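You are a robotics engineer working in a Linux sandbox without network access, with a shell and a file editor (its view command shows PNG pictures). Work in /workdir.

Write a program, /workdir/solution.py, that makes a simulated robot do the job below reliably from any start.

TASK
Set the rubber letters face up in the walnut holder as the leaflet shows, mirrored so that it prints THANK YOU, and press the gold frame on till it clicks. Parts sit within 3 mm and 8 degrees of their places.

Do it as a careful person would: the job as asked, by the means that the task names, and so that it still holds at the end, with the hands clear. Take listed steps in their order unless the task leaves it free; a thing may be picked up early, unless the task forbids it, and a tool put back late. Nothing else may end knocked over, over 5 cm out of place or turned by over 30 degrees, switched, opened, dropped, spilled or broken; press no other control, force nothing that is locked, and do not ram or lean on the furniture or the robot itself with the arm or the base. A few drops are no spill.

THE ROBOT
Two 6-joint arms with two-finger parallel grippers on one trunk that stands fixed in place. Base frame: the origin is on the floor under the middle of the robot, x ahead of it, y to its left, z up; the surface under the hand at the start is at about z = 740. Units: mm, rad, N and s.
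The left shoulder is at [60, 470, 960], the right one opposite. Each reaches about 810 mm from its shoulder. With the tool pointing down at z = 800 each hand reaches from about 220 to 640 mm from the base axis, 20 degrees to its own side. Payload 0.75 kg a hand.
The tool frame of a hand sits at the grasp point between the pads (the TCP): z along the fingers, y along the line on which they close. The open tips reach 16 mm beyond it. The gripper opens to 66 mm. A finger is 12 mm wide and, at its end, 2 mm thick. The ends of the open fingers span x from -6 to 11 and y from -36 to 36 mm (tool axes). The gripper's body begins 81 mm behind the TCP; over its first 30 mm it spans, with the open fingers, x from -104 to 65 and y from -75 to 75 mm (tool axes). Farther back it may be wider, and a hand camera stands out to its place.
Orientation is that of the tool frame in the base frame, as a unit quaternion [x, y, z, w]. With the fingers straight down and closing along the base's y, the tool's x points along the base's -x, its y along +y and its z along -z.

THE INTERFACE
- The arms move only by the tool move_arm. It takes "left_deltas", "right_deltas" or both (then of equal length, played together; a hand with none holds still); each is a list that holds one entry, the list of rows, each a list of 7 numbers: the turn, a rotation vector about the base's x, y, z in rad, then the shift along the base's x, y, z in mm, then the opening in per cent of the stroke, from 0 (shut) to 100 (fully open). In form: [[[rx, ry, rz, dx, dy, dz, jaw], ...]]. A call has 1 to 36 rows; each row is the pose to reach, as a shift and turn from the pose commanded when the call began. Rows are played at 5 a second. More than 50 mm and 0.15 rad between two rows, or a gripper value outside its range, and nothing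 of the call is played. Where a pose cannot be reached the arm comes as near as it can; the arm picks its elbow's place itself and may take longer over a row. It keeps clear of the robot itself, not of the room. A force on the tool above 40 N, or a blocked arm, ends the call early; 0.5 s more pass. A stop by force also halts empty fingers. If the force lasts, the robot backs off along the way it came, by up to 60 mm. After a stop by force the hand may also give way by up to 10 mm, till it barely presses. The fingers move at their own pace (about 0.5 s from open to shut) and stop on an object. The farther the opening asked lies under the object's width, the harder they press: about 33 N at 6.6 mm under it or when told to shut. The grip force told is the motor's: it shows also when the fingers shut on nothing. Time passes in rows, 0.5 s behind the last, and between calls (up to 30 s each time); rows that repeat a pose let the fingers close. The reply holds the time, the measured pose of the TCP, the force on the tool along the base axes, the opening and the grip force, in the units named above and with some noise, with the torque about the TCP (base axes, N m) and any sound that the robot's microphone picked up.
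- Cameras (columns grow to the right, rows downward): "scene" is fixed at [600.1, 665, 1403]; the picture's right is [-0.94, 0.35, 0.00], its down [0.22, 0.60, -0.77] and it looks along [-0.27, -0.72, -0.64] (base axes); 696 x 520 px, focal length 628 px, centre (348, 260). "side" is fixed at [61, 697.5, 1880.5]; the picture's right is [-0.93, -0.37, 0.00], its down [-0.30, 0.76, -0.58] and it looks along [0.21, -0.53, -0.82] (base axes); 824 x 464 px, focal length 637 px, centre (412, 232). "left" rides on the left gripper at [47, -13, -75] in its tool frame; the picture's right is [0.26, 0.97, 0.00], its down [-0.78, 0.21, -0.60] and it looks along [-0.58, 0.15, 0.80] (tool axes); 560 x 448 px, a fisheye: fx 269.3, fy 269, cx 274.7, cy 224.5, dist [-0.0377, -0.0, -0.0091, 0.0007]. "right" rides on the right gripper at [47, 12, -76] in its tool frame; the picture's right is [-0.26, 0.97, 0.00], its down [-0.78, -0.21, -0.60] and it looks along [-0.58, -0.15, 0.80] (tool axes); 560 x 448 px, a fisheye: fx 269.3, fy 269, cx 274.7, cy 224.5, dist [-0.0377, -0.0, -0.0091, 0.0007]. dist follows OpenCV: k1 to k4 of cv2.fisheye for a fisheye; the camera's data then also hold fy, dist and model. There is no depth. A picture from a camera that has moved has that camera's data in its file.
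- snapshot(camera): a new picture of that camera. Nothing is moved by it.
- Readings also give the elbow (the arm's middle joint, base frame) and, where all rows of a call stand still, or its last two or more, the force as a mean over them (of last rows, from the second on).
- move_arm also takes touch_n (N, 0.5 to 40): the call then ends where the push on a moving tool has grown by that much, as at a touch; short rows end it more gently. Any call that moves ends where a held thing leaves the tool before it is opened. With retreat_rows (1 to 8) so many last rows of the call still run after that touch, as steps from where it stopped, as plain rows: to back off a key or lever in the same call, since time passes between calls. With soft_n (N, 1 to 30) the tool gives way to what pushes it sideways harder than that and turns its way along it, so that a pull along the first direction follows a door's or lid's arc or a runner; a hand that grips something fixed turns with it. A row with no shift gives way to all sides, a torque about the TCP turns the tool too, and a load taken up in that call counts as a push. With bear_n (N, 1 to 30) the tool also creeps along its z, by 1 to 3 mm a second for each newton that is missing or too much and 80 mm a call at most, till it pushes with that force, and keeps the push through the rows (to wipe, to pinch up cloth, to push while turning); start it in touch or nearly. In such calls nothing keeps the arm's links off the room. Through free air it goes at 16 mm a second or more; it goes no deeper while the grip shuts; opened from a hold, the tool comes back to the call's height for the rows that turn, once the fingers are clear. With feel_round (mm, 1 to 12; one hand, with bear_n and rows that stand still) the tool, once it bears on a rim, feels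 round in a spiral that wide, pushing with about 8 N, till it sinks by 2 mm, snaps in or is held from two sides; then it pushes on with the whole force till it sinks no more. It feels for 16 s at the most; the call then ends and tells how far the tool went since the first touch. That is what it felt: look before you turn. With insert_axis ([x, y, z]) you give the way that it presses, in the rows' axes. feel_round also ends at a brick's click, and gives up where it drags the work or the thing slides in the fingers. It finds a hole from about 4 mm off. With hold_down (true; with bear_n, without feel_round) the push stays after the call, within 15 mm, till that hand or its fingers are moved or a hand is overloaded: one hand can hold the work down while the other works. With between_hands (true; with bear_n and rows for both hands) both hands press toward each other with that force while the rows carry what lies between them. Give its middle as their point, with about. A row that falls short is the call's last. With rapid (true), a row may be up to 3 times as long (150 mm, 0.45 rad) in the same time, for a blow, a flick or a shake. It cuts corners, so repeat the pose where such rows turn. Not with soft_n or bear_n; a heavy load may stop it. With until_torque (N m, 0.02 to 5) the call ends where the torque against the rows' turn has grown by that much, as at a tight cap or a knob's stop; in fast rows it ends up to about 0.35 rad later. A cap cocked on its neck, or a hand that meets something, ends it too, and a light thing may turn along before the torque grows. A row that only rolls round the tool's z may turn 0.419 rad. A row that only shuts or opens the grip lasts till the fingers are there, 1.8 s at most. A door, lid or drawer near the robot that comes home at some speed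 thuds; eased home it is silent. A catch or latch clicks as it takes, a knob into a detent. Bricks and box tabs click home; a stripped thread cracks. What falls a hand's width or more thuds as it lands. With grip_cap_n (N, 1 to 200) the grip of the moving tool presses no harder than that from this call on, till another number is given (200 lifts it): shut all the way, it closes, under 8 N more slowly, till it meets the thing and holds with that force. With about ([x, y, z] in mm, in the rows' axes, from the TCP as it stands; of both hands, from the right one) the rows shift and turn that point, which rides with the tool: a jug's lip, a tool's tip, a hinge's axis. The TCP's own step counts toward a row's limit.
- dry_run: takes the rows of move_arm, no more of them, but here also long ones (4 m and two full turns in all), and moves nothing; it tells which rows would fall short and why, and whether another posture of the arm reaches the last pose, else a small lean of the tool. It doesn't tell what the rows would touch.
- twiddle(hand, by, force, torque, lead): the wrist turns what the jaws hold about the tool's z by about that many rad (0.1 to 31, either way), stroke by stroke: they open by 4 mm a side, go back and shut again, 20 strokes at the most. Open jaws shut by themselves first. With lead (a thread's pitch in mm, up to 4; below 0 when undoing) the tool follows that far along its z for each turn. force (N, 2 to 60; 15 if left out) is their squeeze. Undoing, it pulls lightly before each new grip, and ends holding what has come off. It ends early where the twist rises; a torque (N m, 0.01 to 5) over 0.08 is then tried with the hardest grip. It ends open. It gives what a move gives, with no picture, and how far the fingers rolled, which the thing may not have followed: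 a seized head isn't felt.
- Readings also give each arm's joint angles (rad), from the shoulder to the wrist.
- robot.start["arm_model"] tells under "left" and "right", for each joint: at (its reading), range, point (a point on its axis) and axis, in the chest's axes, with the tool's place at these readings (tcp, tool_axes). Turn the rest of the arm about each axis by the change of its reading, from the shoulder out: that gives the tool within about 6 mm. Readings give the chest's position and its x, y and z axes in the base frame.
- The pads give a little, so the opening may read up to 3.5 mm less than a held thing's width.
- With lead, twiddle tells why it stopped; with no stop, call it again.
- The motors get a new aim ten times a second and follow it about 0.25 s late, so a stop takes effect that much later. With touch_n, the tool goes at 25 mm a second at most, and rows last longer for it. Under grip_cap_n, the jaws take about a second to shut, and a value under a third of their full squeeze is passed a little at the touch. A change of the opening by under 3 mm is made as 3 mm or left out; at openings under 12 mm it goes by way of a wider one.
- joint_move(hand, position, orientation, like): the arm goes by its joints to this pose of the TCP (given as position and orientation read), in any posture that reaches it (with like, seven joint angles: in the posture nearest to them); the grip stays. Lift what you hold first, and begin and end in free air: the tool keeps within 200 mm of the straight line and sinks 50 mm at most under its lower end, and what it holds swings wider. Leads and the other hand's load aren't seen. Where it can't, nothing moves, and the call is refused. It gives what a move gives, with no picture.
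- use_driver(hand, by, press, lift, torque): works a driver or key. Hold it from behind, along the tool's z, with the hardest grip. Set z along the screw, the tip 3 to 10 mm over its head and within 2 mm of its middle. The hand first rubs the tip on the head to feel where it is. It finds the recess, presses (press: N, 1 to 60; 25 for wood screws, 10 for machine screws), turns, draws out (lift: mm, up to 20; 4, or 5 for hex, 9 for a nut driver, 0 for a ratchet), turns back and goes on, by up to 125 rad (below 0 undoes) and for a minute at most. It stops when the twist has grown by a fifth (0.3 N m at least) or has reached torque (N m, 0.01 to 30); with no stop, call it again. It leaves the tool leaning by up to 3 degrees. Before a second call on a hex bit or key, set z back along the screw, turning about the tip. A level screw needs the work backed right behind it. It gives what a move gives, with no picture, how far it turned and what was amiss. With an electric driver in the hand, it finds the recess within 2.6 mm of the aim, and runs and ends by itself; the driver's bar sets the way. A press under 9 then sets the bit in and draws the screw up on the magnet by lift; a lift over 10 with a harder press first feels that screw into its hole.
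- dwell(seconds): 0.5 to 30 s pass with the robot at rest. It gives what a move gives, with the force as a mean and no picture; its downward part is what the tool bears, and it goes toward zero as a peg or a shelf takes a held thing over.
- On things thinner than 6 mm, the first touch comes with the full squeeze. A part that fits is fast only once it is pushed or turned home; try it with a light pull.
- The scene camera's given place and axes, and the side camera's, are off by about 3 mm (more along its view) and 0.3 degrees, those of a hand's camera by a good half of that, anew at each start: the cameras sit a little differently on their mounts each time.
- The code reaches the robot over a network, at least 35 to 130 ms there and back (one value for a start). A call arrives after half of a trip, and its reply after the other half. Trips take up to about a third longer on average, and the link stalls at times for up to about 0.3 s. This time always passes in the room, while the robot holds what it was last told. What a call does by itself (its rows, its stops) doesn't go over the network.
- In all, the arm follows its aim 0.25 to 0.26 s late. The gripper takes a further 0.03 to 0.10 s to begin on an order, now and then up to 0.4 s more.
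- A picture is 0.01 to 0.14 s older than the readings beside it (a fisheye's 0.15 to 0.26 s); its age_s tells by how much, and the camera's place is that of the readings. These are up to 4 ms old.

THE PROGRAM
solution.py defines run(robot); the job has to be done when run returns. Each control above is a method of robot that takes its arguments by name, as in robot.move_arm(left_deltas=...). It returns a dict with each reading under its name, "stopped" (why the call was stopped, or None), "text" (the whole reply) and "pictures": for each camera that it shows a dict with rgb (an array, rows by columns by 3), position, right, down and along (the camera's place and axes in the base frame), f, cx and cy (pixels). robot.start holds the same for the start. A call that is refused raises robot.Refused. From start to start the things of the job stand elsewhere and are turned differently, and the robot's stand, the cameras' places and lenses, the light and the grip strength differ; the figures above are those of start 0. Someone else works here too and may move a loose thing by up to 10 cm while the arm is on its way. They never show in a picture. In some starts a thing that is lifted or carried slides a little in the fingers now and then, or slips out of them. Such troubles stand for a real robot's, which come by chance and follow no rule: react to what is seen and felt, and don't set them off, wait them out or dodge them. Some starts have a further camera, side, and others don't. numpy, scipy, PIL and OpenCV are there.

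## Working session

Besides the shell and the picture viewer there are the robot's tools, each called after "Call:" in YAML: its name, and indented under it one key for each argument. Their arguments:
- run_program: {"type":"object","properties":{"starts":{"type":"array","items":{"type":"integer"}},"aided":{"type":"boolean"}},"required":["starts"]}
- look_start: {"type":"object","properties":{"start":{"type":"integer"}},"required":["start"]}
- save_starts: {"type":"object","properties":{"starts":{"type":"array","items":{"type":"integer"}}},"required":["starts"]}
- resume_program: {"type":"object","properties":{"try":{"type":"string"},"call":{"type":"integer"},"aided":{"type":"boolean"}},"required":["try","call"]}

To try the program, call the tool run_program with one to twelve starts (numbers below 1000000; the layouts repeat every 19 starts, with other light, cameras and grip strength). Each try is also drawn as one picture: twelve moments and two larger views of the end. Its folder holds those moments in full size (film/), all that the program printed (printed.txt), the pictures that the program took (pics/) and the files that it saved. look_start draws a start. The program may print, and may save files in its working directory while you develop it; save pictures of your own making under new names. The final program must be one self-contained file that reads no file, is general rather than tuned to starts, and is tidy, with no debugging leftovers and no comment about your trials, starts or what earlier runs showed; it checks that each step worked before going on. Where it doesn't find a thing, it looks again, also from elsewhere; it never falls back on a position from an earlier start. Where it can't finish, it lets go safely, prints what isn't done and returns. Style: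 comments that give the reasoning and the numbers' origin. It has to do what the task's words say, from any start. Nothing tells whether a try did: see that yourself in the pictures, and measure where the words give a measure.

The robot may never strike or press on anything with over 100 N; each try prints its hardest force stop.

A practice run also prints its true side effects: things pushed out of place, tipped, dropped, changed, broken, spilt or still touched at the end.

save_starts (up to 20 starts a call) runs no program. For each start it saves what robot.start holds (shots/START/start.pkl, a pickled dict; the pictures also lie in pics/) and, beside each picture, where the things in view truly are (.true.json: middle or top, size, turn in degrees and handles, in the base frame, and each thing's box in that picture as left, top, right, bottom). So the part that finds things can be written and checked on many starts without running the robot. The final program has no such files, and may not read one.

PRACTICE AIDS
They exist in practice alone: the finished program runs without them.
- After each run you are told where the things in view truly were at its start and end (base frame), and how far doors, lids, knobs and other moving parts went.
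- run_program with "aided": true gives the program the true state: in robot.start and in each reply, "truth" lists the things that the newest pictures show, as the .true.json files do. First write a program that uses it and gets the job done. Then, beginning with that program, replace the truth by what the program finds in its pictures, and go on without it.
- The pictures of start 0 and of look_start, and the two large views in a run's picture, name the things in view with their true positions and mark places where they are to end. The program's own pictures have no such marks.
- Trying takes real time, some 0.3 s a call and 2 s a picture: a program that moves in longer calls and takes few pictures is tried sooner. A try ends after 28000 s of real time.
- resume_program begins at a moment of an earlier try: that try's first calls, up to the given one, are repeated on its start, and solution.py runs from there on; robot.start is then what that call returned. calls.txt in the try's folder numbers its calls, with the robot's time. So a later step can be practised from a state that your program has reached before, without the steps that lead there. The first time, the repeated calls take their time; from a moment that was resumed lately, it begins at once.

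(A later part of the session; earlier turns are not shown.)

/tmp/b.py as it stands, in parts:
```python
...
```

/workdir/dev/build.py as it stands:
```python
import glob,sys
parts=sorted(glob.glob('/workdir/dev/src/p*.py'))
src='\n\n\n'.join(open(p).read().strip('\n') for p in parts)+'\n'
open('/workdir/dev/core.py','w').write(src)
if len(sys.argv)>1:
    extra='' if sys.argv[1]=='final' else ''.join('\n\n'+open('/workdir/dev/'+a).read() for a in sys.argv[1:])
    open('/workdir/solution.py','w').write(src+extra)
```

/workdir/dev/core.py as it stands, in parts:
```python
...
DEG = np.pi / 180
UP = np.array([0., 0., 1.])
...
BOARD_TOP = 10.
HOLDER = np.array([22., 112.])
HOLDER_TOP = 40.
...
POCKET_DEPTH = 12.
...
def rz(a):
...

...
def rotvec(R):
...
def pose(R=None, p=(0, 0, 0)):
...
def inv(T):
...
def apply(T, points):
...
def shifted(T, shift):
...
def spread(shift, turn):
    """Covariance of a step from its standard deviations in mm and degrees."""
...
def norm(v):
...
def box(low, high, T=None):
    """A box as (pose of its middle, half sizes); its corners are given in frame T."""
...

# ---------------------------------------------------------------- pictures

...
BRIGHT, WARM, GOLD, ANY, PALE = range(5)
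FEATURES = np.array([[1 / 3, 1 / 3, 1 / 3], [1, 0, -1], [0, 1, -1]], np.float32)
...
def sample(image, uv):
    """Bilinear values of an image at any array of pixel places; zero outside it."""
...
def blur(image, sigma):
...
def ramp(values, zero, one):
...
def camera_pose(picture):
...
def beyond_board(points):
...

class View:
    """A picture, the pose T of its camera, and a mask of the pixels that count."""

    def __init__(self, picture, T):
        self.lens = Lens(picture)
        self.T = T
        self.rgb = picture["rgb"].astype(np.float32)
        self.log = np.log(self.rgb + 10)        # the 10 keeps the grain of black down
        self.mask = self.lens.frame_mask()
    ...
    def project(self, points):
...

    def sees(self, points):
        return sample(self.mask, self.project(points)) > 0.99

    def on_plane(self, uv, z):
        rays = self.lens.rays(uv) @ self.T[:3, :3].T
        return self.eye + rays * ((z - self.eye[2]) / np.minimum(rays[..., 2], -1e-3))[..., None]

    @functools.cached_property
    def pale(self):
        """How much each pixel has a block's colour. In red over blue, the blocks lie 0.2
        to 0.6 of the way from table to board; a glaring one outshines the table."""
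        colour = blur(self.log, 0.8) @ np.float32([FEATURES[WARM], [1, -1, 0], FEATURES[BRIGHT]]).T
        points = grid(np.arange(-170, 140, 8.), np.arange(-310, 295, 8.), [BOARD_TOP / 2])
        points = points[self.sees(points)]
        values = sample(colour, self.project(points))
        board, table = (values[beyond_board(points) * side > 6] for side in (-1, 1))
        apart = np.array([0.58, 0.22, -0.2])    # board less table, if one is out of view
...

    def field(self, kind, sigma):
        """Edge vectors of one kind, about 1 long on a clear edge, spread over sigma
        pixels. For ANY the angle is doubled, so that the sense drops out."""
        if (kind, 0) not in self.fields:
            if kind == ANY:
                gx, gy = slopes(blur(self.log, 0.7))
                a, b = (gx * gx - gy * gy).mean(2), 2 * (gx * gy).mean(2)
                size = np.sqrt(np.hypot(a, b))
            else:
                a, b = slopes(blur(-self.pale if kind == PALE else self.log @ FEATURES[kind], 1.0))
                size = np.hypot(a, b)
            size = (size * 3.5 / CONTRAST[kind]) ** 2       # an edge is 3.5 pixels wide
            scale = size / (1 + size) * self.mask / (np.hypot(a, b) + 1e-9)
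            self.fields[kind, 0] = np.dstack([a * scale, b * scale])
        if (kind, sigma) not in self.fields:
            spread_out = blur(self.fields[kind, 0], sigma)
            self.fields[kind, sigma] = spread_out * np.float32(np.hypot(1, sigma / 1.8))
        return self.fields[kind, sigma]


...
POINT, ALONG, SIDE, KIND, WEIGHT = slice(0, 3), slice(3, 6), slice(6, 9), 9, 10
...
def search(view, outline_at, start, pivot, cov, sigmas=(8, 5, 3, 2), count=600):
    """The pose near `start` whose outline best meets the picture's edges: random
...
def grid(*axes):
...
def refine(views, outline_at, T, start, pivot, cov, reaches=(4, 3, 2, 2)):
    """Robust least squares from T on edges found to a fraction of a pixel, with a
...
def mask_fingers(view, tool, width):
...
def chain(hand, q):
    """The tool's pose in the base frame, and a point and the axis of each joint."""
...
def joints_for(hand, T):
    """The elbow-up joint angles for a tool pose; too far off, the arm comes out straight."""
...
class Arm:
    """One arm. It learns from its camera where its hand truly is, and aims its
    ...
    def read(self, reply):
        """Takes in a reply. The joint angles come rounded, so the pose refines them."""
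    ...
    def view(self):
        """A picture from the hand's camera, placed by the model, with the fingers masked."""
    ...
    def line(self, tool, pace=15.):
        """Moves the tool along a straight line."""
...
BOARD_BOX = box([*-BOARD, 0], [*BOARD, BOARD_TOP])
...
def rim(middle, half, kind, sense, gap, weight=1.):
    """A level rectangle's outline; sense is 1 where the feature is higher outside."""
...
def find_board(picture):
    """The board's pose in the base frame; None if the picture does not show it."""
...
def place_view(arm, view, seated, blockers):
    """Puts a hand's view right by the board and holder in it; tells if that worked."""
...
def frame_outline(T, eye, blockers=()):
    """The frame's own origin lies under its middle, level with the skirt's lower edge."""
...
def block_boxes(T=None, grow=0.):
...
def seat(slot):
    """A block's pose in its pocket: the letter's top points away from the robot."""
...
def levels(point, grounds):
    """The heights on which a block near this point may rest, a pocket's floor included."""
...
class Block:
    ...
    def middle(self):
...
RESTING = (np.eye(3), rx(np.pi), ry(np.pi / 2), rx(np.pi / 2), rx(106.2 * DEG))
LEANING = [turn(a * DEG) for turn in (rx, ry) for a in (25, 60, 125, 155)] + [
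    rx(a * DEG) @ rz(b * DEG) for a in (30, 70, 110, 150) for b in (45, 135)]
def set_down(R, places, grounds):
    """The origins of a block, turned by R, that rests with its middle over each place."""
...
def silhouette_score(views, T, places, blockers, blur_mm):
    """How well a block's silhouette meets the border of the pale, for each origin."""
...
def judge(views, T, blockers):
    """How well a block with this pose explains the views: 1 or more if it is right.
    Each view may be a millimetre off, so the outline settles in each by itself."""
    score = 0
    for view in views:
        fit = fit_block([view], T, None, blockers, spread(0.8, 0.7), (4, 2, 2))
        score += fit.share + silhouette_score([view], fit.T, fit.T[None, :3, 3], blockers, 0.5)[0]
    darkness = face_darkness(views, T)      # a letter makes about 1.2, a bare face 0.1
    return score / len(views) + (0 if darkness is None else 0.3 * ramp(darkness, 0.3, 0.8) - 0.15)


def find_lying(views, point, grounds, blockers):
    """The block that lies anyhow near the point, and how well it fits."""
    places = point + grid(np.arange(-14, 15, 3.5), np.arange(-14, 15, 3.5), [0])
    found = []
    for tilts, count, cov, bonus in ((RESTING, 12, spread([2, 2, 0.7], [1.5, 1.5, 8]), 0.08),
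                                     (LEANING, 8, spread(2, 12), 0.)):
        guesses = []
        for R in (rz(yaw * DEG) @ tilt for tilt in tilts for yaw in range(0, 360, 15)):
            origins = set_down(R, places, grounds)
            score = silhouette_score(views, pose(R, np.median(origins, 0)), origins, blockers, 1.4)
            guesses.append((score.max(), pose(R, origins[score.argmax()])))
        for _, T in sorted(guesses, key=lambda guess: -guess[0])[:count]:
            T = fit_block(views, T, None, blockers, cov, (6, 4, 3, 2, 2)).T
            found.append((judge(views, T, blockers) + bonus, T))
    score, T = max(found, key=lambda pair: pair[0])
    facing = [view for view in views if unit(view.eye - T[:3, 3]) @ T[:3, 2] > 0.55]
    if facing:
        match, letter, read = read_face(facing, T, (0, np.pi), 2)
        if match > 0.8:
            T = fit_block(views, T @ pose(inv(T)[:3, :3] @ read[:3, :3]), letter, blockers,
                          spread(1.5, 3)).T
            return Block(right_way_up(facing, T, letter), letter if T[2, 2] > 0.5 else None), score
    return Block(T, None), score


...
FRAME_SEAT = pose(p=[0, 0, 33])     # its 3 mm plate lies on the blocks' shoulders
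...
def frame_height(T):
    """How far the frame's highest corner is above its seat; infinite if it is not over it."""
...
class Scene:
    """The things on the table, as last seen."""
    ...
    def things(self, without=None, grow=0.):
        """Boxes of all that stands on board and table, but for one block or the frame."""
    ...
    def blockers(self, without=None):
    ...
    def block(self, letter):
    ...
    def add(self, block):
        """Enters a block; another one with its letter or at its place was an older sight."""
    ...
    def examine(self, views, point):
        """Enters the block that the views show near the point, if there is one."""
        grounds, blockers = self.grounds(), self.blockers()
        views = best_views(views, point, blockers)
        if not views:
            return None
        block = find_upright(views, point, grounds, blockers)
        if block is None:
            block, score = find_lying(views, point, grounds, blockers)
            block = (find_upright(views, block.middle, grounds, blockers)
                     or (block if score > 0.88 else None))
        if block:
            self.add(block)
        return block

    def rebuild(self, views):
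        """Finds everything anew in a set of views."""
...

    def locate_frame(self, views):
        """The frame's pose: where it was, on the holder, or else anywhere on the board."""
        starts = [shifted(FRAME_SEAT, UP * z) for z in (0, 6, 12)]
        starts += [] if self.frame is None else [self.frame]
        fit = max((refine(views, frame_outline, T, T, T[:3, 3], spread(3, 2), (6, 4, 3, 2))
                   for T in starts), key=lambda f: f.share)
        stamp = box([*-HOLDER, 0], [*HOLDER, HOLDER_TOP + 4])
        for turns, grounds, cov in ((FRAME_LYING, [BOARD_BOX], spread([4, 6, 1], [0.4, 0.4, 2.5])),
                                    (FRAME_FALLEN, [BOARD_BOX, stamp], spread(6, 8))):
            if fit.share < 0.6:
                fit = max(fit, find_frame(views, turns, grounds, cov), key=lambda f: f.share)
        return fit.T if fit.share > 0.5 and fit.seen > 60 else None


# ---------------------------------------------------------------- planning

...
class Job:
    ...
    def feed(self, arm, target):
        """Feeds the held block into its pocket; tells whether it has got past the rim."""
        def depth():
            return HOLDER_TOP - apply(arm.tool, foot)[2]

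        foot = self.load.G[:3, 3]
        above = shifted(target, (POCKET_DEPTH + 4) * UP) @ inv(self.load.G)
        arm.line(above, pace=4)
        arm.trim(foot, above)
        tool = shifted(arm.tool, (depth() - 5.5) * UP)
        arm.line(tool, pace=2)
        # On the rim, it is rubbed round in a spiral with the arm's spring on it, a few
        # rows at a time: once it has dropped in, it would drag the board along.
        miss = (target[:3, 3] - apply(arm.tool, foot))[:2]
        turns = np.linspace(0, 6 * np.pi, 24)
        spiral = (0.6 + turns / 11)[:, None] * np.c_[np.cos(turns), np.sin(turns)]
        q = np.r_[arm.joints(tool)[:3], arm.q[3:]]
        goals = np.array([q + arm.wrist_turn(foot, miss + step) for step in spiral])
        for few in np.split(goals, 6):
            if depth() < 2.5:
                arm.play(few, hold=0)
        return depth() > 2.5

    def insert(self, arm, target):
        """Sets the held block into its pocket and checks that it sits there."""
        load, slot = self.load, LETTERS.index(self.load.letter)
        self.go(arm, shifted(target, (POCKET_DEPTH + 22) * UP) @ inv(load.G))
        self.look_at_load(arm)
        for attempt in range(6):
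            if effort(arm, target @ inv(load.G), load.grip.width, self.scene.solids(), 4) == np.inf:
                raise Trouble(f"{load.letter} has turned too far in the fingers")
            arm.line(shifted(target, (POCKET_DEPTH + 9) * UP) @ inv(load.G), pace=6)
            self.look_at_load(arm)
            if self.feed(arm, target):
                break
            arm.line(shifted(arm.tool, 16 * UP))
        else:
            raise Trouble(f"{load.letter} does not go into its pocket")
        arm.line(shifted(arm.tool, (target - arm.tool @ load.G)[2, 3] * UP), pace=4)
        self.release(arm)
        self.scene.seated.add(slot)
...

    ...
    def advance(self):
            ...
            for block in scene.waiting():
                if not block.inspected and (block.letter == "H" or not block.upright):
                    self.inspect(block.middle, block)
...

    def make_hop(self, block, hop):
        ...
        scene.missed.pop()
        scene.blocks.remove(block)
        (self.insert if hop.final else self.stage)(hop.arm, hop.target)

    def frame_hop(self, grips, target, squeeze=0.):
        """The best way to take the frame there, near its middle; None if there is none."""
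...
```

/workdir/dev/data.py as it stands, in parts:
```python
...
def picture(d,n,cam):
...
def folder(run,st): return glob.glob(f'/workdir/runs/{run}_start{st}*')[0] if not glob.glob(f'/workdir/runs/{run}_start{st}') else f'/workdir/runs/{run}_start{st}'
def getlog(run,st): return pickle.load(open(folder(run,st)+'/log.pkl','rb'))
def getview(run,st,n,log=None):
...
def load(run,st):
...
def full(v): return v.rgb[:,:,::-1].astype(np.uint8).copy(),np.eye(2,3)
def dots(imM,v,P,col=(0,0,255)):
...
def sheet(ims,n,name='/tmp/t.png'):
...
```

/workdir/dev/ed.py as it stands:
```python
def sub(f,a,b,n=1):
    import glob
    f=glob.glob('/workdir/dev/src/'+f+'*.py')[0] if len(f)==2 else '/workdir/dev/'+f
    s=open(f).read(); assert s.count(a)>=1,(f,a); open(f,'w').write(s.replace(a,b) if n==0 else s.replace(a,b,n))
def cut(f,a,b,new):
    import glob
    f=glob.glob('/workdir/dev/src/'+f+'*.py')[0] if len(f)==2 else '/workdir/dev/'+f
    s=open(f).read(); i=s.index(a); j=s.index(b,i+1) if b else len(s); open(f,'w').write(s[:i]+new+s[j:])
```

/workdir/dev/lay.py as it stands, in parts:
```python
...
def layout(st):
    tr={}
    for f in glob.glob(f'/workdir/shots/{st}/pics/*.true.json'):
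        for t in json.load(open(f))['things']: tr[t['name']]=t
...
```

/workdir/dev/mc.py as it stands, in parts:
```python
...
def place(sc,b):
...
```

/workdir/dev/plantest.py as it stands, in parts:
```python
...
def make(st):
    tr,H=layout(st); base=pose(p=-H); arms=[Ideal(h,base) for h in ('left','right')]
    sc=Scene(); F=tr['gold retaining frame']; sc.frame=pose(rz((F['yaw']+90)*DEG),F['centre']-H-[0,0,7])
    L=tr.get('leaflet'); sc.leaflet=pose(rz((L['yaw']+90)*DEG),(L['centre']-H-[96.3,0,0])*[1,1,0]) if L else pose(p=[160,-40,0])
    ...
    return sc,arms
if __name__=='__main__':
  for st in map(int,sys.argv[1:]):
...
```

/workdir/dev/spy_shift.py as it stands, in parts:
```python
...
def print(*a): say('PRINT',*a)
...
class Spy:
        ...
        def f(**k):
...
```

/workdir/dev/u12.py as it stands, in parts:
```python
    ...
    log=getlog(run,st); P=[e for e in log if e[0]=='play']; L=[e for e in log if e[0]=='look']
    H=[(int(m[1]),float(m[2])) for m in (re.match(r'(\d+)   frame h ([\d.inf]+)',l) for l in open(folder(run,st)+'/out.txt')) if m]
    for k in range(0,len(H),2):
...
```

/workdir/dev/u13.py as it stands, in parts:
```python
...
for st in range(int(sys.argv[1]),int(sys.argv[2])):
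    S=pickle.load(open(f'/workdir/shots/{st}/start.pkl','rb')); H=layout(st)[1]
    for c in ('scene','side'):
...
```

View /tmp/t.png

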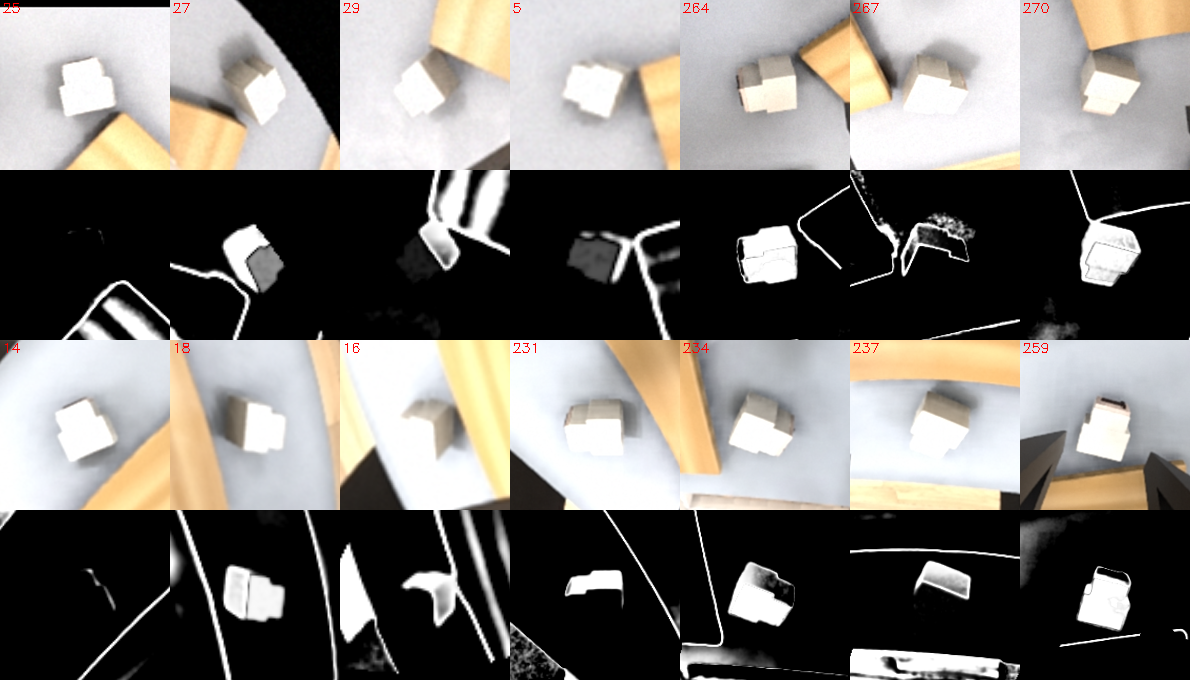

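```bash
cd /workdir/dev && cat > /tmp/a.py <<'EOF'
import sys; sys.path.insert(0,'/workdir/dev')
from data import *
for run,st in (('026',204),('026',210),('017',4),('017',29)):
    log=getlog(run,st); looks_=[e for e in log if e[0]=='look']
    files=sorted(glob.glob(folder(run,st)+'/pics/*.png'),key=lambda f:int(f.split('/')[-1].split('_')[0]))
    fs=[f for f in files if f.endswith(('left.png','right.png'))][-len(looks_):]
    for k in (0,1):
        e=looks_[k]; p=picture(folder(run,st),int(fs[k].split('/')[-1].split('_')[0]),e[2])
        g=inv(chain(e[2],e[7])[0])@camera_pose(p); print(st,e[2],g[:3,3],rotvec(g[:3,:3])/DEG,p['f'])
EOF
python3 /tmp/a.py; ls ../runs/025_start200/pics | grep png | head -22 | tr '\n' ' '; head -12 ../runs/025_start200/calls.txt | tr '\n' ';'
```

```text
204 left [ 47.64 -12.6  -75.57] [-31.12 -23.9   72.35] 269.3
204 right [ 46.91  12.56 -75.48] [-25.62 -33.42 100.73] 269.3
210 left [ 48.08 -12.8  -75.27] [-31.11 -24.05  72.42] 269.3
210 right [ 46.77  12.64 -75.23] [-25.65 -33.46 100.75] 269.3
4 left [ 46.84 -12.26 -75.59] [-31.15 -23.92  72.39] 269.3
4 right [ 47.41  11.91 -75.09] [-25.66 -33.24 100.73] 269.3
29 left [ 47.14 -13.13 -76.17] [-31.17 -23.99  72.3 ] 269.3
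29 right [ 47.12  13.18 -75.02] [-25.68 -33.31 100.83] 269.3
000_left.png 000_right.png 000_scene.png 000_side.png 001_scene.png 002_left.png 003_right.png 004_left.png 005_right.png 011_left.png 014_left.png 016_left.png 019_left.png 022_left.png 026_right.png 028_right.png 031_right.png 033_right.png 036_right.png 040_left.png 047_left.png 052_left.png 1 0.1 s snapshot;2 1.7 s snapshot;3 1.9 s snapshot;4 2.1 s snapshot;5 2.5 s snapshot;6 3.6 s joint_move;7 7.2 s move_arm;8 8.1 s joint_move;9 11.5 s move_arm;10 11.6 s snapshot;11 13.7 s move_arm;12 13.9 s snapshot;
```

Call:
save_starts:
  starts: [200,201,202,203,204,205,206,207,208,209,210,211]

```text
shots/200: start.pkl, pics/000_scene.true.json, pics/000_right.true.json, pics/000_left.true.json, pics/000_side.true.json
shots/201: start.pkl, pics/000_scene.true.json, pics/000_right.true.json, pics/000_left.true.json, pics/000_side.true.json
shots/202: start.pkl, pics/000_scene.true.json, pics/000_right.true.json, pics/000_left.true.json, pics/000_side.true.json
shots/203: start.pkl, pics/000_scene.true.json, pics/000_right.true.json, pics/000_left.true.json, pics/000_side.true.json
shots/204: start.pkl, pics/000_scene.true.json, pics/000_right.true.json, pics/000_left.true.json, pics/000_side.true.json
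shots/205: start.pkl, pics/000_scene.true.json, pics/000_right.true.json, pics/000_left.true.json, pics/000_side.true.json
shots/206: start.pkl, pics/000_scene.true.json, pics/000_right.true.json, pics/000_left.true.json, pics/000_side.true.json
shots/207: start.pkl, pics/000_scene.true.json, pics/000_right.true.json, pics/000_left.true.json, pics/000_side.true.json
shots/208: start.pkl, pics/000_scene.true.json, pics/000_right.true.json, pics/000_left.true.json, pics/000_side.true.json
shots/209: start.pkl, pics/000_scene.true.json, pics/000_right.true.json, pics/000_left.true.json, pics/000_side.true.json
shots/210: start.pkl, pics/000_scene.true.json, pics/000_right.true.json, pics/000_left.true.json, pics/000_side.true.json
shots/211: start.pkl, pics/000_scene.true.json, pics/000_right.true.json, pics/000_left.true.json, pics/000_side.true.json
```

```bash
cd /workdir/dev && cat > mkcases.py <<'EOF'
"""cases.pkl: the first survey of each run, with the true places of the blocks."""
from data import *
import core,re,os
def hand_files(d):
    fs=sorted(glob.glob(d+'/pics/*.png'),key=lambda f:int(f.split('/')[-1].split('_')[0]))
    return [f[:-4] for f in fs if f.endswith(('left.png','right.png'))]
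def pic(f):
    p=json.load(open(f+'.json')); p['rgb']=cv2.imread(f+'.png')[:,:,::-1]; return p
def blocks_of(truth):
    h=[t for k,t in truth.items() if 'holder' in k][0]
    return {k:(np.array(t['centre'])-[*h['centre'][:2],740],t.get('tilt')) for k,t in truth.items() if 'block' in k}
def replay(d,st):
    start=pickle.load(open(f'/workdir/shots/{st}/start.pkl','rb')); fs=hand_files(d)[2:]
    class R:
        Refused=Exception
        def snapshot(s,camera): return {'pictures':{camera:pic(s.f)}}
    r=R(); r.start=start
    base=inv(find_board(pic(d+'/pics/001_scene'))); arms={}; given={}
    for h,f in zip(('left','right'),fs):
        r.f=f; arms[h]=Arm(r,h,base); given[h]=inv(chain(h,arms[h].q)[0])@camera_pose(pic(f))
    out=[]
    for f in fs[2:14]:
        h=f.split('_')[-1]; a=arms[h]; r.f=f
        a.q=joints_for(h,camera_pose(pic(f))@inv(given[h])); v=a.view()
        if place_view(a,v,set(),[]): out.append((f,v.T,a.tool,a.width))
    truth={}
    for f in glob.glob(f'/workdir/shots/{st}/pics/*.true.json'):
        j=json.load(open(f)); j=j if isinstance(j,list) else j.get('things') or j.get('truth')
        truth.update({t['name']:t for t in j})
    return out[2:],blocks_of(truth)
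if __name__=='__main__':
    cases=pickle.load(open('cases.pkl','rb')) if os.path.exists('cases.pkl') else {}
    have={int(k.split('start')[1]) for k in cases}
    for d in sorted(glob.glob('/workdir/runs/0*'),reverse=True):
        name=d.split('/')[-1]; st=int(name.split('start')[1]); run=name[:3]
        if st in have or run<'015' or run in('018','019','020'): continue
        if os.path.exists(d+'/log.pkl'):
            lk=[e for e in pickle.load(open(d+'/log.pkl','rb')) if e[0]=='look']
            n=int(re.search(r'(\d+) scene',open(d+'/out.txt').read())[1]); fs=hand_files(d)[-len(lk):]
            sel=[(f,e) for f,e in zip(fs,lk) if e[1]<=n][2:]
            cases[name]=([(f,e[3],e[4],e[5]) for f,e in sel if e[6]],blocks_of(sel[-1][1][9]))
        elif os.path.exists(f'/workdir/shots/{st}'): cases[name]=replay(d,st)
        else: continue
        have.add(st); print(name,len(cases[name][0]),len(cases[name][1]),end=' | ',flush=True)
    pickle.dump(cases,open('cases.pkl','wb'))
EOF
time python3 mkcases.py
cat > bench.py <<'EOF'
"""Runs Scene.rebuild on all cases; prints what is missed or invented."""
import sys,os; os.environ['OMP_NUM_THREADS']=os.environ['OPENBLAS_NUM_THREADS']='1'
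from mkcases import *
import multiprocessing,time
cv2.setNumThreads(1)
cases=pickle.load(open('cases.pkl','rb'))
def views_of(name):
    V=[]
    for f,T,tool,w in cases[name][0]:
        v=View(pic(f),T); mask_fingers(v,tool,w); v.placed=True; v.n=int(f.split('/')[-1].split('_')[0]); V.append(v)
    return V
def one(name):
    V=views_of(name); truth=cases[name][1]; sc=Scene(); S=[]
    old=core.find_lying
    def spy(*a):
        r=old(*a); S.append((r[1],min(norm(c-r[0].middle) for c,_ in truth.values()))); return r
    core.find_lying=spy; t=time.process_time(); sc.rebuild(V); t=time.process_time()-t; core.find_lying=old
    miss=[(k.split()[1],c.tolist(),'doubt' if any(norm(p[:2]-c[:2])<20 for p in sc.doubtful) else 'LOST') for k,(c,_) in truth.items() if not any(norm(b.middle-c)<5 for b in sc.blocks)]
    false=[b.middle.round().tolist() for b in sc.blocks if min(norm(c-b.middle) for c,_ in truth.values())>=5]
    return name,miss,false,S,t,len(sc.doubtful),sc.frame is None,sc.leaflet is None
if __name__=='__main__':
    names=[k for k in cases if len(sys.argv)<2 or k.split('start')[1] in sys.argv[1:]]
    with multiprocessing.Pool(2) as p: R=p.map(one,names,1)
    for r in R:
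        if r[1] or r[2] or r[6] or r[7]: print(r[0],r[1],'false',r[2],'noframe'*r[6],'noleaflet'*r[7])
    S=np.array([s for r in R for s in r[3]])
    print('true',np.sort(S[S[:,1]<5,0])[:14],np.median(S[S[:,1]<5,0]),'\nnear',np.sort(S[(S[:,1]>=5)&(S[:,1]<20),0]),'\nfalse',np.sort(S[S[:,1]>=20,0])[::-1][:6],(S[:,1]>=20).sum(),'cpu %.0f'%np.mean([r[4] for r in R]))
EOF
time python3 bench.py
```

```text
026_start210 10 9 | 026_start204 10 9 | 025_start211 10 9 | 025_start209 10 9 | 025_start208 10 9 | 025_start207 10 9 | 025_start206 10 9 | 025_start205 10 9 | 025_start203 10 9 | 025_start202 10 9 | 025_start201 10 9 | 025_start200 10 9 | 024_start9 10 9 | 024_start12 10 9 | 023_start6 10 9 | 017_start4 10 9 | 017_start33 10 9 | 017_start32 10 9 | 017_start29 10 9 | 017_start2 10 9 | 017_start16 10 9 | 017_start13 10 9 | 017_start10 10 9 | 017_start0 10 9 | 016_start8 10 9 | 016_start7 10 9 | 016_start5 10 9 | 016_start3 10 9 | 016_start18 10 9 | 016_start17 10 9 | 016_start15 10 9 | 016_start14 10 9 | 016_start11 10 9 | 016_start1 10 9 | 026_start210 [('t', [-150.0, 226.0, 9.0], 'LOST')] false []  
026_start204 [('k', [-118.0, -294.0, 9.0], 'LOST')] false []  
017_start0 [('t', [141.0, 174.0, 9.0], 'doubt'), ('a', [-152.0, -272.0, 9.0], 'LOST')] false []  
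true [0.91 0.94 0.94 1.   1.01 1.03 1.04 1.05 1.06 1.06 1.06 1.07 1.07 1.09] 1.1644033552976223 
near [0.39 0.86] 
false [0.43 0.41 0.39 0.36 0.35 0.34] 9 cpu 22
real	0m33.112s
user	0m53.823s
sys	0m0.826s

real	6m25.783s
user	12m26.055s
sys	0m0.880s
```

```bash
cd /workdir/dev && cp -r src src_025 && cat > /tmp/e.py <<'EOF'
import sys; sys.path.insert(0,'/workdir/dev')
from ed import *
sub('p2','''class View:''','''def local_median(colours, counts, usual):
    """For each cell of a map, the median of the colours that count within some five
    cells of it (by Weiszfeld's iteration); where there are none, the usual colour."""
    level = usual
    for _ in range(6):
        weight = counts / (norm(colours - level) + 0.03)
        level = ((blur(colours * weight[..., None], 5) + 0.1 * usual)
                 / (blur(weight, 5) + 0.1)[..., None])
    return level


class View:''')
cut('p2','''    @functools.cached_property
    def pale''','''    def field(''','''    def backdrops(self, colour):
        """The colour that the bare board and the bare table would have at each pixel.
        Shadows and glare change them from place to place."""
        xs, ys = np.arange(-176, 140, 8.), np.arange(-320, 310, 8.)
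        points = grid(xs, ys, [BOARD_TOP / 2]).reshape(len(xs), len(ys), 3)
        values = np.float64(sample(colour, self.project(points)))
        on = [self.sees(points) & (beyond_board(points) * side > 6) for side in (-1, 1)]
        board, table = values[on[0]], values[on[1]]
        apart = np.array([0.58, 0.22, -0.2])    # board less table, if one is out of view
        board = np.median(board if len(board) > 12 else np.r_[board, table + apart], 0)
        table = np.median(table, 0) if len(table) > 12 else board - apart
        cells = (self.coarse_places()[..., 1::-1] - [ys[0], xs[0]]) / 8
        cells = np.clip(cells, 0, [len(ys) - 1, len(xs) - 1])
        for where, usual, leeway in zip(on, (board, table), ([0.3, 0.2, 0.5], [0.12, 0.07, 0.5])):
            level = local_median(values, where & (np.abs(values - usual) < leeway).all(-1), usual)
            yield cv2.resize(sample(np.float32(level), cells), tuple(self.lens.size))

    def coarse_places(self):
        """The places on the table that every eighth pixel shows."""
        return self.on_plane(np.indices(self.lens.size // 8).T * 8 + 3.5, 0)

    @functools.cached_property
    def pale(self):
        """How much each pixel has a block's colour. In red over blue, the blocks lie 0.2
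        to 0.6 of the way from table to board; a glaring one outshines the table."""
        colour = blur(self.log, 0.8) @ np.float32([FEATURES[WARM], [1, -1, 0], FEATURES[BRIGHT]]).T
        board, table = self.backdrops(colour)
        scale = np.maximum(board - table, np.float32([0.2, 0.1, 1]))
        warm, red, bright = np.moveaxis((colour - table) / scale, -1, 0)
        # Well off the board the floor may show. It is as warm as a block, but redder.
        floor = ramp(beyond_board(self.coarse_places()), 20, 30)
        floor = cv2.resize(floor, tuple(self.lens.size)) * ramp(red, 0.35, 0.55)
        return np.float32(np.maximum(ramp(warm, 0.08, 0.17), ramp(bright, 0.05, 0.11))
                          * ramp(warm, 0.76, 0.6) * (1 - floor))

''')
EOF
python3 /tmp/e.py; python3 build.py; time python3 /tmp/b.py
```

```text
[(5, 0.75), (16, 0.4), (25, 1.3), (27, 0.98), (29, 0.94)]
[(4, 0.65), (5, 0.52), (14, 1.29), (16, 0.87), (18, 1.02), (27, 0.44)]
real	0m1.099s
user	0m1.163s
sys	0m0.124s
```

View /tmp/t.png

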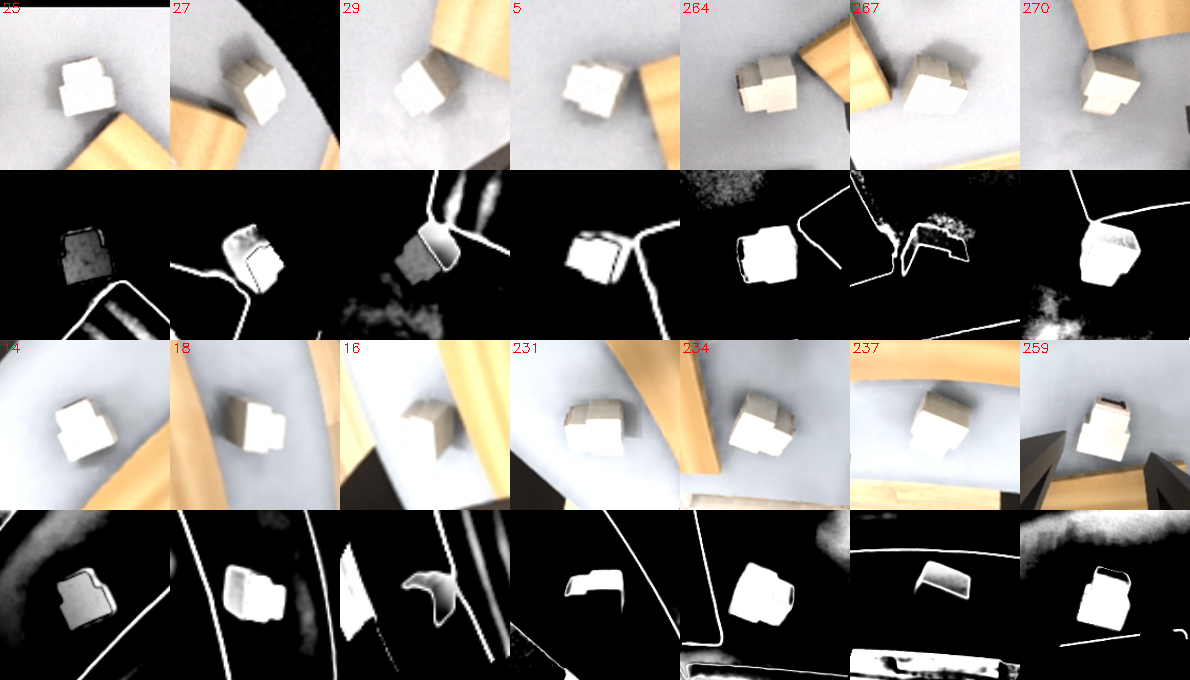

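```bash
cd /workdir/dev && cat > /tmp/c.py <<'EOF'
import sys; sys.path.insert(0,'/workdir/dev')
from data import *
ims=[]
for st,n,c in ((204,267,[-118,-295,18]),(210,231,[-150,227,18]),(210,237,[-150,227,18])):
    v=getview('026',st,n)
    colour = blur(v.log, 0.8) @ np.float32([FEATURES[WARM], [1, -1, 0], FEATURES[BRIGHT]]).T
    b,t=v.backdrops(colour); u=v.project(np.array([c],float))
    print(n,'block',sample(colour,u),'table',sample(t,u),'near',sample(colour,u+[45,0]),sample(colour,u-[45,0]))
    g=np.uint8(np.clip(np.exp(t[...,2])-10,0,255))
    ims.append(np.vstack([cv2.resize(full(v)[0],None,fx=.7,fy=.7),cv2.resize(cv2.cvtColor(np.uint8(255*v.pale*v.mask),8),None,fx=.7,fy=.7)]))
sheet(ims,3)
EOF
python3 /tmp/c.py
```

```text
267 block [[ 0.   -0.    5.58]] table [[0.   0.01 5.56]] near [[-0.01  0.    5.56]] [[0.51 0.21 5.  ]]
231 block [[0.   0.   5.58]] table [[-0.02 -0.01  5.55]] near [[-0.05 -0.02  5.38]] [[-0.   -0.    5.58]]
237 block [[0.   0.   5.58]] table [[-0.04 -0.02  5.54]] near [[-0.06 -0.02  5.48]] [[-0.05 -0.02  5.56]]
```

View /tmp/t.png

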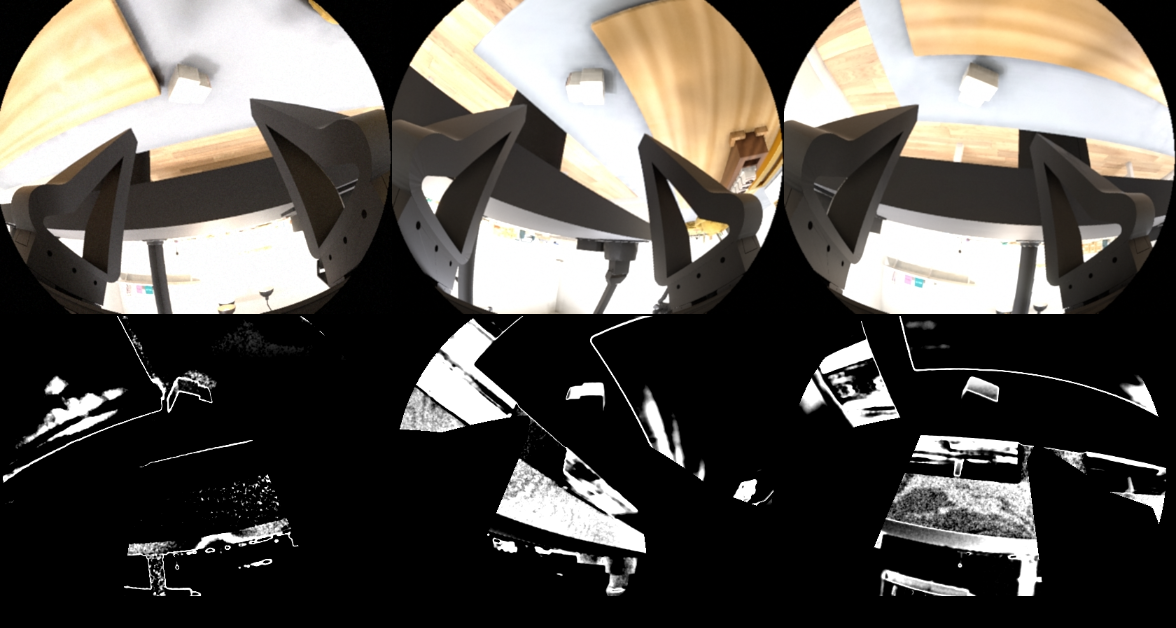

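```bash
cd /workdir/dev && cat > /tmp/e.py <<'EOF'
import sys; sys.path.insert(0,'/workdir/dev')
from ed import *
cut('p2','''        return np.float32(np.maximum(ramp(warm, 0.08, 0.17)''','''    def field(''','''        # Where the camera clips to white, block and table may look alike.
        glare = np.maximum(ramp(bright, 0.05, 0.11),
                           0.7 * ramp(blur(self.rgb.min(-1), 1.), 251, 254.5))
        return np.float32(np.maximum(ramp(warm, 0.08, 0.17), glare)
                          * ramp(warm, 0.76, 0.6) * (1 - floor))

''')
cut('p7','''    found = []
    for tilts, count''','''            score = silhouette_score(views, pose(R''','''    searches = [(RESTING, grounds, 12, spread([2, 2, 0.7], [1.5, 1.5, 8]), 0.08),
                (LEANING, grounds, 8, spread(2, 12), 0.)]
    if HOLDER_TOP in levels(point, grounds):        # it may have toppled into a pocket
        floors = box([*-HOLDER, 0], [*HOLDER, HOLDER_TOP - POCKET_DEPTH])
        searches.append(([*RESTING, *LEANING], [BOARD_BOX, floors], 10, spread(2.5, 12), 0.))
    found = []
    for tilts, under, count, cov, bonus in searches:
        guesses = []
        for R in (rz(yaw * DEG) @ tilt for tilt in tilts for yaw in range(0, 360, 15)):
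            origins = set_down(R, places, under)
''')
sub('p7','''    """How well a block with this pose explains the views: 1 or more if it is right.
    Each view may be a millimetre off, so the outline settles in each by itself."""''','''    """How well a block with this pose explains the views: 0.9 or more if it is right,
    under 0.6 on bare ground. Each view may be a millimetre off, so the outline settles
    in each by itself."""''')
sub('p8','score > 0.88','score > 0.72')
sub('pa','''(block.letter == "H" or not block.upright):''','''(block.letter in ("H", None) or not block.upright):''')
sub('pa','''        """Feeds the held block into its pocket; tells whether it has got past the rim."""''','''        """Feeds the held block into its pocket; tells whether it has gone home. On the
        rim, the arm's give can feign a depth of 4 mm, so only the full depth proves it."""''')
sub('pa','''        return depth() > 2.5

''','''        if depth() > 2.5:
            arm.line(shifted(arm.tool, (depth() - POCKET_DEPTH) * UP), pace=4)
        return depth() > POCKET_DEPTH - 5

''')
sub('pa','''        arm.line(shifted(arm.tool, (target - arm.tool @ load.G)[2, 3] * UP), pace=4)
''','')
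sub('pa','''        scene.blocks.remove(block)
''','''        scene.blocks.remove(block)
        if block.middle[2] > HOLDER_TOP:            # out of a pocket, it must not be jerked
            hop.arm.line(shifted(hop.arm.tool, 16 * UP), pace=3)
''')
EOF
python3 /tmp/e.py; python3 build.py; cat > /tmp/a.py <<'EOF'
import sys; sys.path.insert(0,'/workdir/dev')
from data import *
import time
log=getlog('026',204); ims=[]
for ns,p in (((88,100,96),[5,-49,51]),((112,116,114),[5,-49,51]),((390,379,392),[8,-49,51]),((402,400,404),[8,-49,51]),((476,489,478),[-7,-46,51]),((503,505,501),[-7,-46,51])):
    V=[getview('026',204,n,log) for n in ns]; sc=V[0].scene; sc.blocks=[]; t=time.time()
    b=sc.examine(V,np.array(p,float))
    print(ns,b and (b.letter,b.middle,b.T[:3,2],round(judge(V,b.T,sc.blockers(b)),2)),'%.0fs'%(time.time()-t))
EOF
python3 /tmp/a.py
cat > /tmp/d.py <<'EOF'
import sys; sys.path.insert(0,'/workdir/dev')
from mkcases import *
import mkcases
A=[]; oldA=mkcases.Arm
def mk(*a): A.append(oldA(*a)); return A[-1]
mkcases.Arm=mk
d='/workdir/runs/025_start210'; replay(d,210); fs=hand_files(d); V=[]
sc=Scene(); sc.seated=set(range(9)); sc.frame=FRAME_SEAT
for f in fs[-2:]:
    h=f.split('_')[-1]; a=A[h=='right']; a.robot.f=f
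    st=a.robot.start; q0=a.raised; given=inv(chain(h,q0)[0])@camera_pose(pic(fs[2+(h=='right')]))
    a.q=joints_for(h,camera_pose(pic(f))@inv(given)); v=a.view(); print(place_view(a,v,sc.seated,sc.things(grow=1.5))); V.append(v)
letters=[b for s in range(9) for b in block_boxes(seat(s),0.5)]
for name,o in (('plain',frame_outline),('hidden',lambda T,eye:frame_outline(T,eye,letters))):
    for vs in (V,V[:1],V[1:]):
        for z in (0,6):
            T=shifted(FRAME_SEAT,z*UP); f=refine(vs,o,T,T,T[:3,3],spread(3,2),(6,4,3,2)); print(name,len(vs),z,'%.2f'%f.share,f.T[:3,3],'%.1f'%frame_height(f.T),end=' | ')
        print()
T=sc.locate_frame(V); print(T is not None and (T[:3,3],frame_height(T)))
sheet([dots(full(v),v,apply(FRAME_SEAT,frame_outline(FRAME_SEAT,v.eye)[:,POINT]))[0] for v in V],2)
EOF
python3 /tmp/d.py
```

```text
(88, 100, 96) ('A', array([  1.93, -46.02,  46.43]), array([0.61, 0.  , 0.79]), np.float64(1.33)) 6s
(112, 116, 114) ('A', array([  1.9 , -46.01,  46.44]), array([ 0.6, -0. ,  0.8]), np.float64(1.36)) 6s
(390, 379, 392) ('A', array([  1.94, -45.9 ,  46.98]), array([0.6 , 0.01, 0.8 ]), np.float64(1.23)) 7s
(402, 400, 404) ('A', array([  1.75, -46.15,  46.06]), array([0.62, 0.  , 0.78]), np.float64(1.12)) 7s
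(476, 489, 478) (None, array([  0.36, -48.35,  46.98]), array([ 0.34, -0.24,  0.91]), np.float64(0.73)) 7s
(503, 505, 501) ('A', array([  3.28, -46.82,  46.26]), array([0.48, 0.09, 0.87]), np.float64(0.79)) 7s
True
True
plain 2 0 0.56 [ 1.19 -1.94 31.65] 0.5 | plain 2 6 0.47 [-0.69  0.23 35.39] 5.0 | 
plain 1 0 0.67 [ 0.23  0.12 33.86] 2.3 | plain 1 6 0.66 [ 0.1   0.23 34.36] 2.5 | 
plain 1 0 0.70 [-0.76 -0.58 34.55] 2.0 | plain 1 6 0.44 [-1.31 -2.18 36.34] 8.2 | 
hidden 2 0 0.59 [ 0.2  -0.66 33.22] 1.4 | hidden 2 6 0.61 [-0.01 -0.49 33.54] 1.5 | 
hidden 1 0 0.77 [ 0.28  0.13 34.2 ] 1.5 | hidden 1 6 0.65 [ 0.02  0.21 34.76] 2.4 | 
hidden 1 0 0.83 [-0.8  -0.62 34.6 ] 2.1 | hidden 1 6 0.83 [-0.83 -0.67 34.66] 2.2 | 
(array([ 1.19, -1.94, 31.65]), np.float64(0.5246572502631253))
```

View /tmp/t.png

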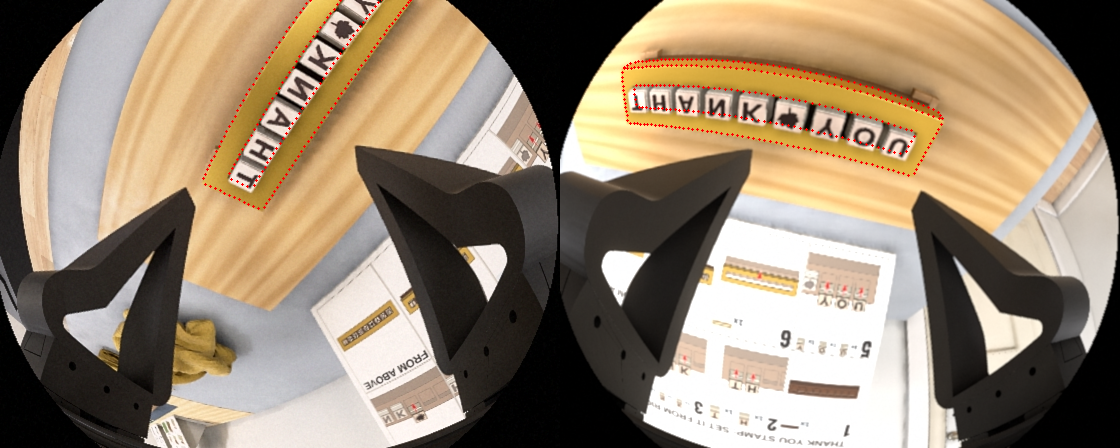

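```bash
cd /workdir/dev && cat > /tmp/a.py <<'EOF'
import sys; sys.path.insert(0,'/workdir/dev')
from data import *
import re
letters=[b for s in range(9) for b in block_boxes(seat(s),0.5)]
o=lambda T,eye:frame_outline(T,eye,letters)
R={True:[],False:[]}
for d in sorted(glob.glob('/workdir/runs/01[67]_*')+glob.glob('/workdir/runs/02[346]_*')):
    run,st=d.split('/')[-1].split('_start'); log=getlog(run,st); ns=[e[1] for e in log if e[0]=='look']
    for m in list(re.finditer(r'(\d+) holder \[\]',open(d+'/out.txt').read()))[-2:]:
        k=ns.index(int(m[1])); V=[getview(run,st,n,log) for n in ns[k-1:k+1]]
        t=V[1].truth['gold retaining frame']['centre']; on=t[2]>775
        row=[]
        for out in (frame_outline,o):
            f=max((refine(V,out,T,T,T[:3,3],spread(3,2),(6,4,3,2)) for T in [shifted(FRAME_SEAT,z*UP) for z in (0,6,12)]),key=lambda f:f.share)
            row+=[f.share,min(frame_height(f.T),99)]
        s=[refine([v],o,f.T,f.T,f.T[:3,3],spread(0.8,0.3),(3,2,2)) for v in V]
        row.append(sum(x.share*x.seen for x in s)/sum(x.seen for x in s))
        g=[np.median(sample(v.log,v.project(P[v.sees(P)]))@FEATURES[GOLD]) for v in V for P in [apply(f.T,grid([-19,19],np.arange(-100,101,10),[14]))]]
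        R[on].append(row+[min(g),max(g)])
for on in R:
    A=np.array(R[on]); print(on,len(A)); print(np.percentile(A,[0,10,50,90,100],axis=0))
EOF
python3 /tmp/a.py
```

```text
True 26
[[ 0.47 -1.28  0.54 -0.49  0.59  0.27  0.8 ]
 [ 0.49  0.65  0.59  0.87  0.63  0.39  0.84]
 [ 0.56  1.78  0.64  1.65  0.67  0.79  0.88]
 [ 0.63  2.49  0.7   1.94  0.77  0.87  1.  ]
 [ 0.67  4.63  0.77  2.36  0.79  0.91  1.06]]
False 24
[[ 0.25 -1.08  0.25 -7.58  0.25  0.1   0.23]
 [ 0.3   3.71  0.28 -1.06  0.27  0.13  0.23]
 [ 0.34  9.22  0.34 10.63  0.34  0.2   0.28]
 [ 0.4  12.79  0.39 16.19  0.43  0.26  0.33]
 [ 0.42 99.    0.43 99.    0.47  0.3   0.38]]
```

```bash
cd /workdir/dev && cat > /tmp/e.py <<'EOF'
import sys; sys.path.insert(0,'/workdir/dev')
from ed import *
cut('p8','''    def locate_frame''','''        stamp = box(''','''    def locate_frame(self, views):
        """The frame's pose: on the holder, where it was, or else anywhere on the board.
        Of its outline on the holder, 0.55 or more is found, and under 0.45 if it is not there."""
        letters = [b for slot in self.seated for b in block_boxes(seat(slot), 0.5)]

        def settle(T):
            return refine(views, lambda T, eye: frame_outline(T, eye, letters),
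                          T, T, T[:3, 3], spread(3, 2), (6, 4, 3, 2))

        fit = max((settle(shifted(FRAME_SEAT, UP * z)) for z in (0, 6, 12)), key=lambda f: f.share)
        if fit.share > 0.52 and frame_height(fit.T) < 6:
            return fit.T
        if self.frame is not None:
            fit = max(fit, settle(self.frame), key=lambda f: f.share)
''')
EOF
python3 /tmp/e.py; python3 build.py spy.py; awk 'length>100{print FILENAME":"FNR": "$0}' src/*.py; time python3 bench.py
```

```text
true [0.87 0.94 0.95 0.97 1.02 1.02 1.06 1.07 1.07 1.07 1.07 1.07 1.08 1.09] 1.1568747167161106 
near [] 
false [] 0 cpu 21
real	6m8.499s
user	11m53.608s
sys	0m0.912s
```

Call:
resume_program:
  try: "026_start204"
  call: 410
  aided: true

```text
start 204: the program ran to its end; ended at 1738 s after 320 calls; force stops 0; side effects: none; picture: runs/028_start204/film.png
truly, at the start (base frame, mm): letter t block middle [556.0, 263.0, 749.0], turned 27.0 degrees; letter h block middle [368.0, -203.0, 764.0], turned 88.0 degrees; letter a block middle [515.0, -179.0, 764.0], turned 70.0 degrees; letter n block middle [552.0, 308.0, 754.0], turned -156.0 degrees; letter k block middle [302.0, -259.0, 749.0], turned -125.0 degrees; maple leaf block middle [316.0, 301.0, 764.0], turned -141.0 degrees; letter y block middle [357.0, 157.0, 764.0], turned 10.0 degrees; letter o block middle [413.0, -202.0, 764.0], turned 66.0 degrees; letter u block middle [304.0, 157.0, 764.0], turned 7.0 degrees; gold retaining frame middle [505.0, 35.0, 757.0], turned -90.0 degrees; walnut stamp holder middle [420.0, 35.0, 765.0], turned -90.0 degrees; letter stamp board middle [420.0, 35.0, 749.0], turned -90.0 degrees; leaf-stamped t-shirt middle [448.0, -406.0, 770.0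], its own corners (two of the hem, then the upper outer ends) [[467.0, -358.0, 742.0], [462.0, -423.0, 741.0], [465.0, -490.0, 741.0], [409.0, -344.0, 741.0]], the middle of its top edge [437.0, -459.0, 767.0], 21% lying open; leaflet middle [697.0, 34.0, 873.0], turned -89.0 degrees
truly, at the end (base frame, mm): letter t block middle [422.0, -59.0, 782.0], turned -90.0 degrees; letter h block middle [422.0, -36.0, 782.0], turned -89.0 degrees; letter a block middle [421.0, -13.0, 782.0], turned -89.0 degrees; letter n block middle [422.0, 10.0, 782.0], turned 90.0 degrees; letter k block middle [421.0, 33.0, 782.0], turned -90.0 degrees; maple leaf block middle [422.0, 56.0, 782.0], turned -90.0 degrees; letter y block middle [422.0, 79.0, 782.0], turned -90.0 degrees; letter o block middle [421.0, 102.0, 782.0], turned 90.0 degrees; letter u block middle [421.0, 125.0, 782.0], turned -90.0 degrees; gold retaining frame middle [422.0, 33.0, 780.0], turned -90.0 degrees; leaf-stamped t-shirt middle [448.0, -406.0, 770.0], its own corners (two of the hem, then the upper outer ends) [[467.0, -358.0, 742.0], [462.0, -423.0, 741.0], [465.0, -490.0, 741.0], [409.0, -344.0, 741.0]], the middle of its top edge [437.0, -459.0, 767.0], 21% lying open; folded yellow t-shirt middle [410.0, -711.0, 750.0], turned -91.0 degrees; walnut stamp holder middle [422.0, 33.0, 765.0], turned -90.0 degrees; letter stamp board middle [421.0, 33.0, 749.0], turned -90.0 degrees
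truly, parts that move: door lever turns from 0 (shut) to 40 (open) degrees: -0 at the start, -0 to -0 on the way, -0 at the end
```

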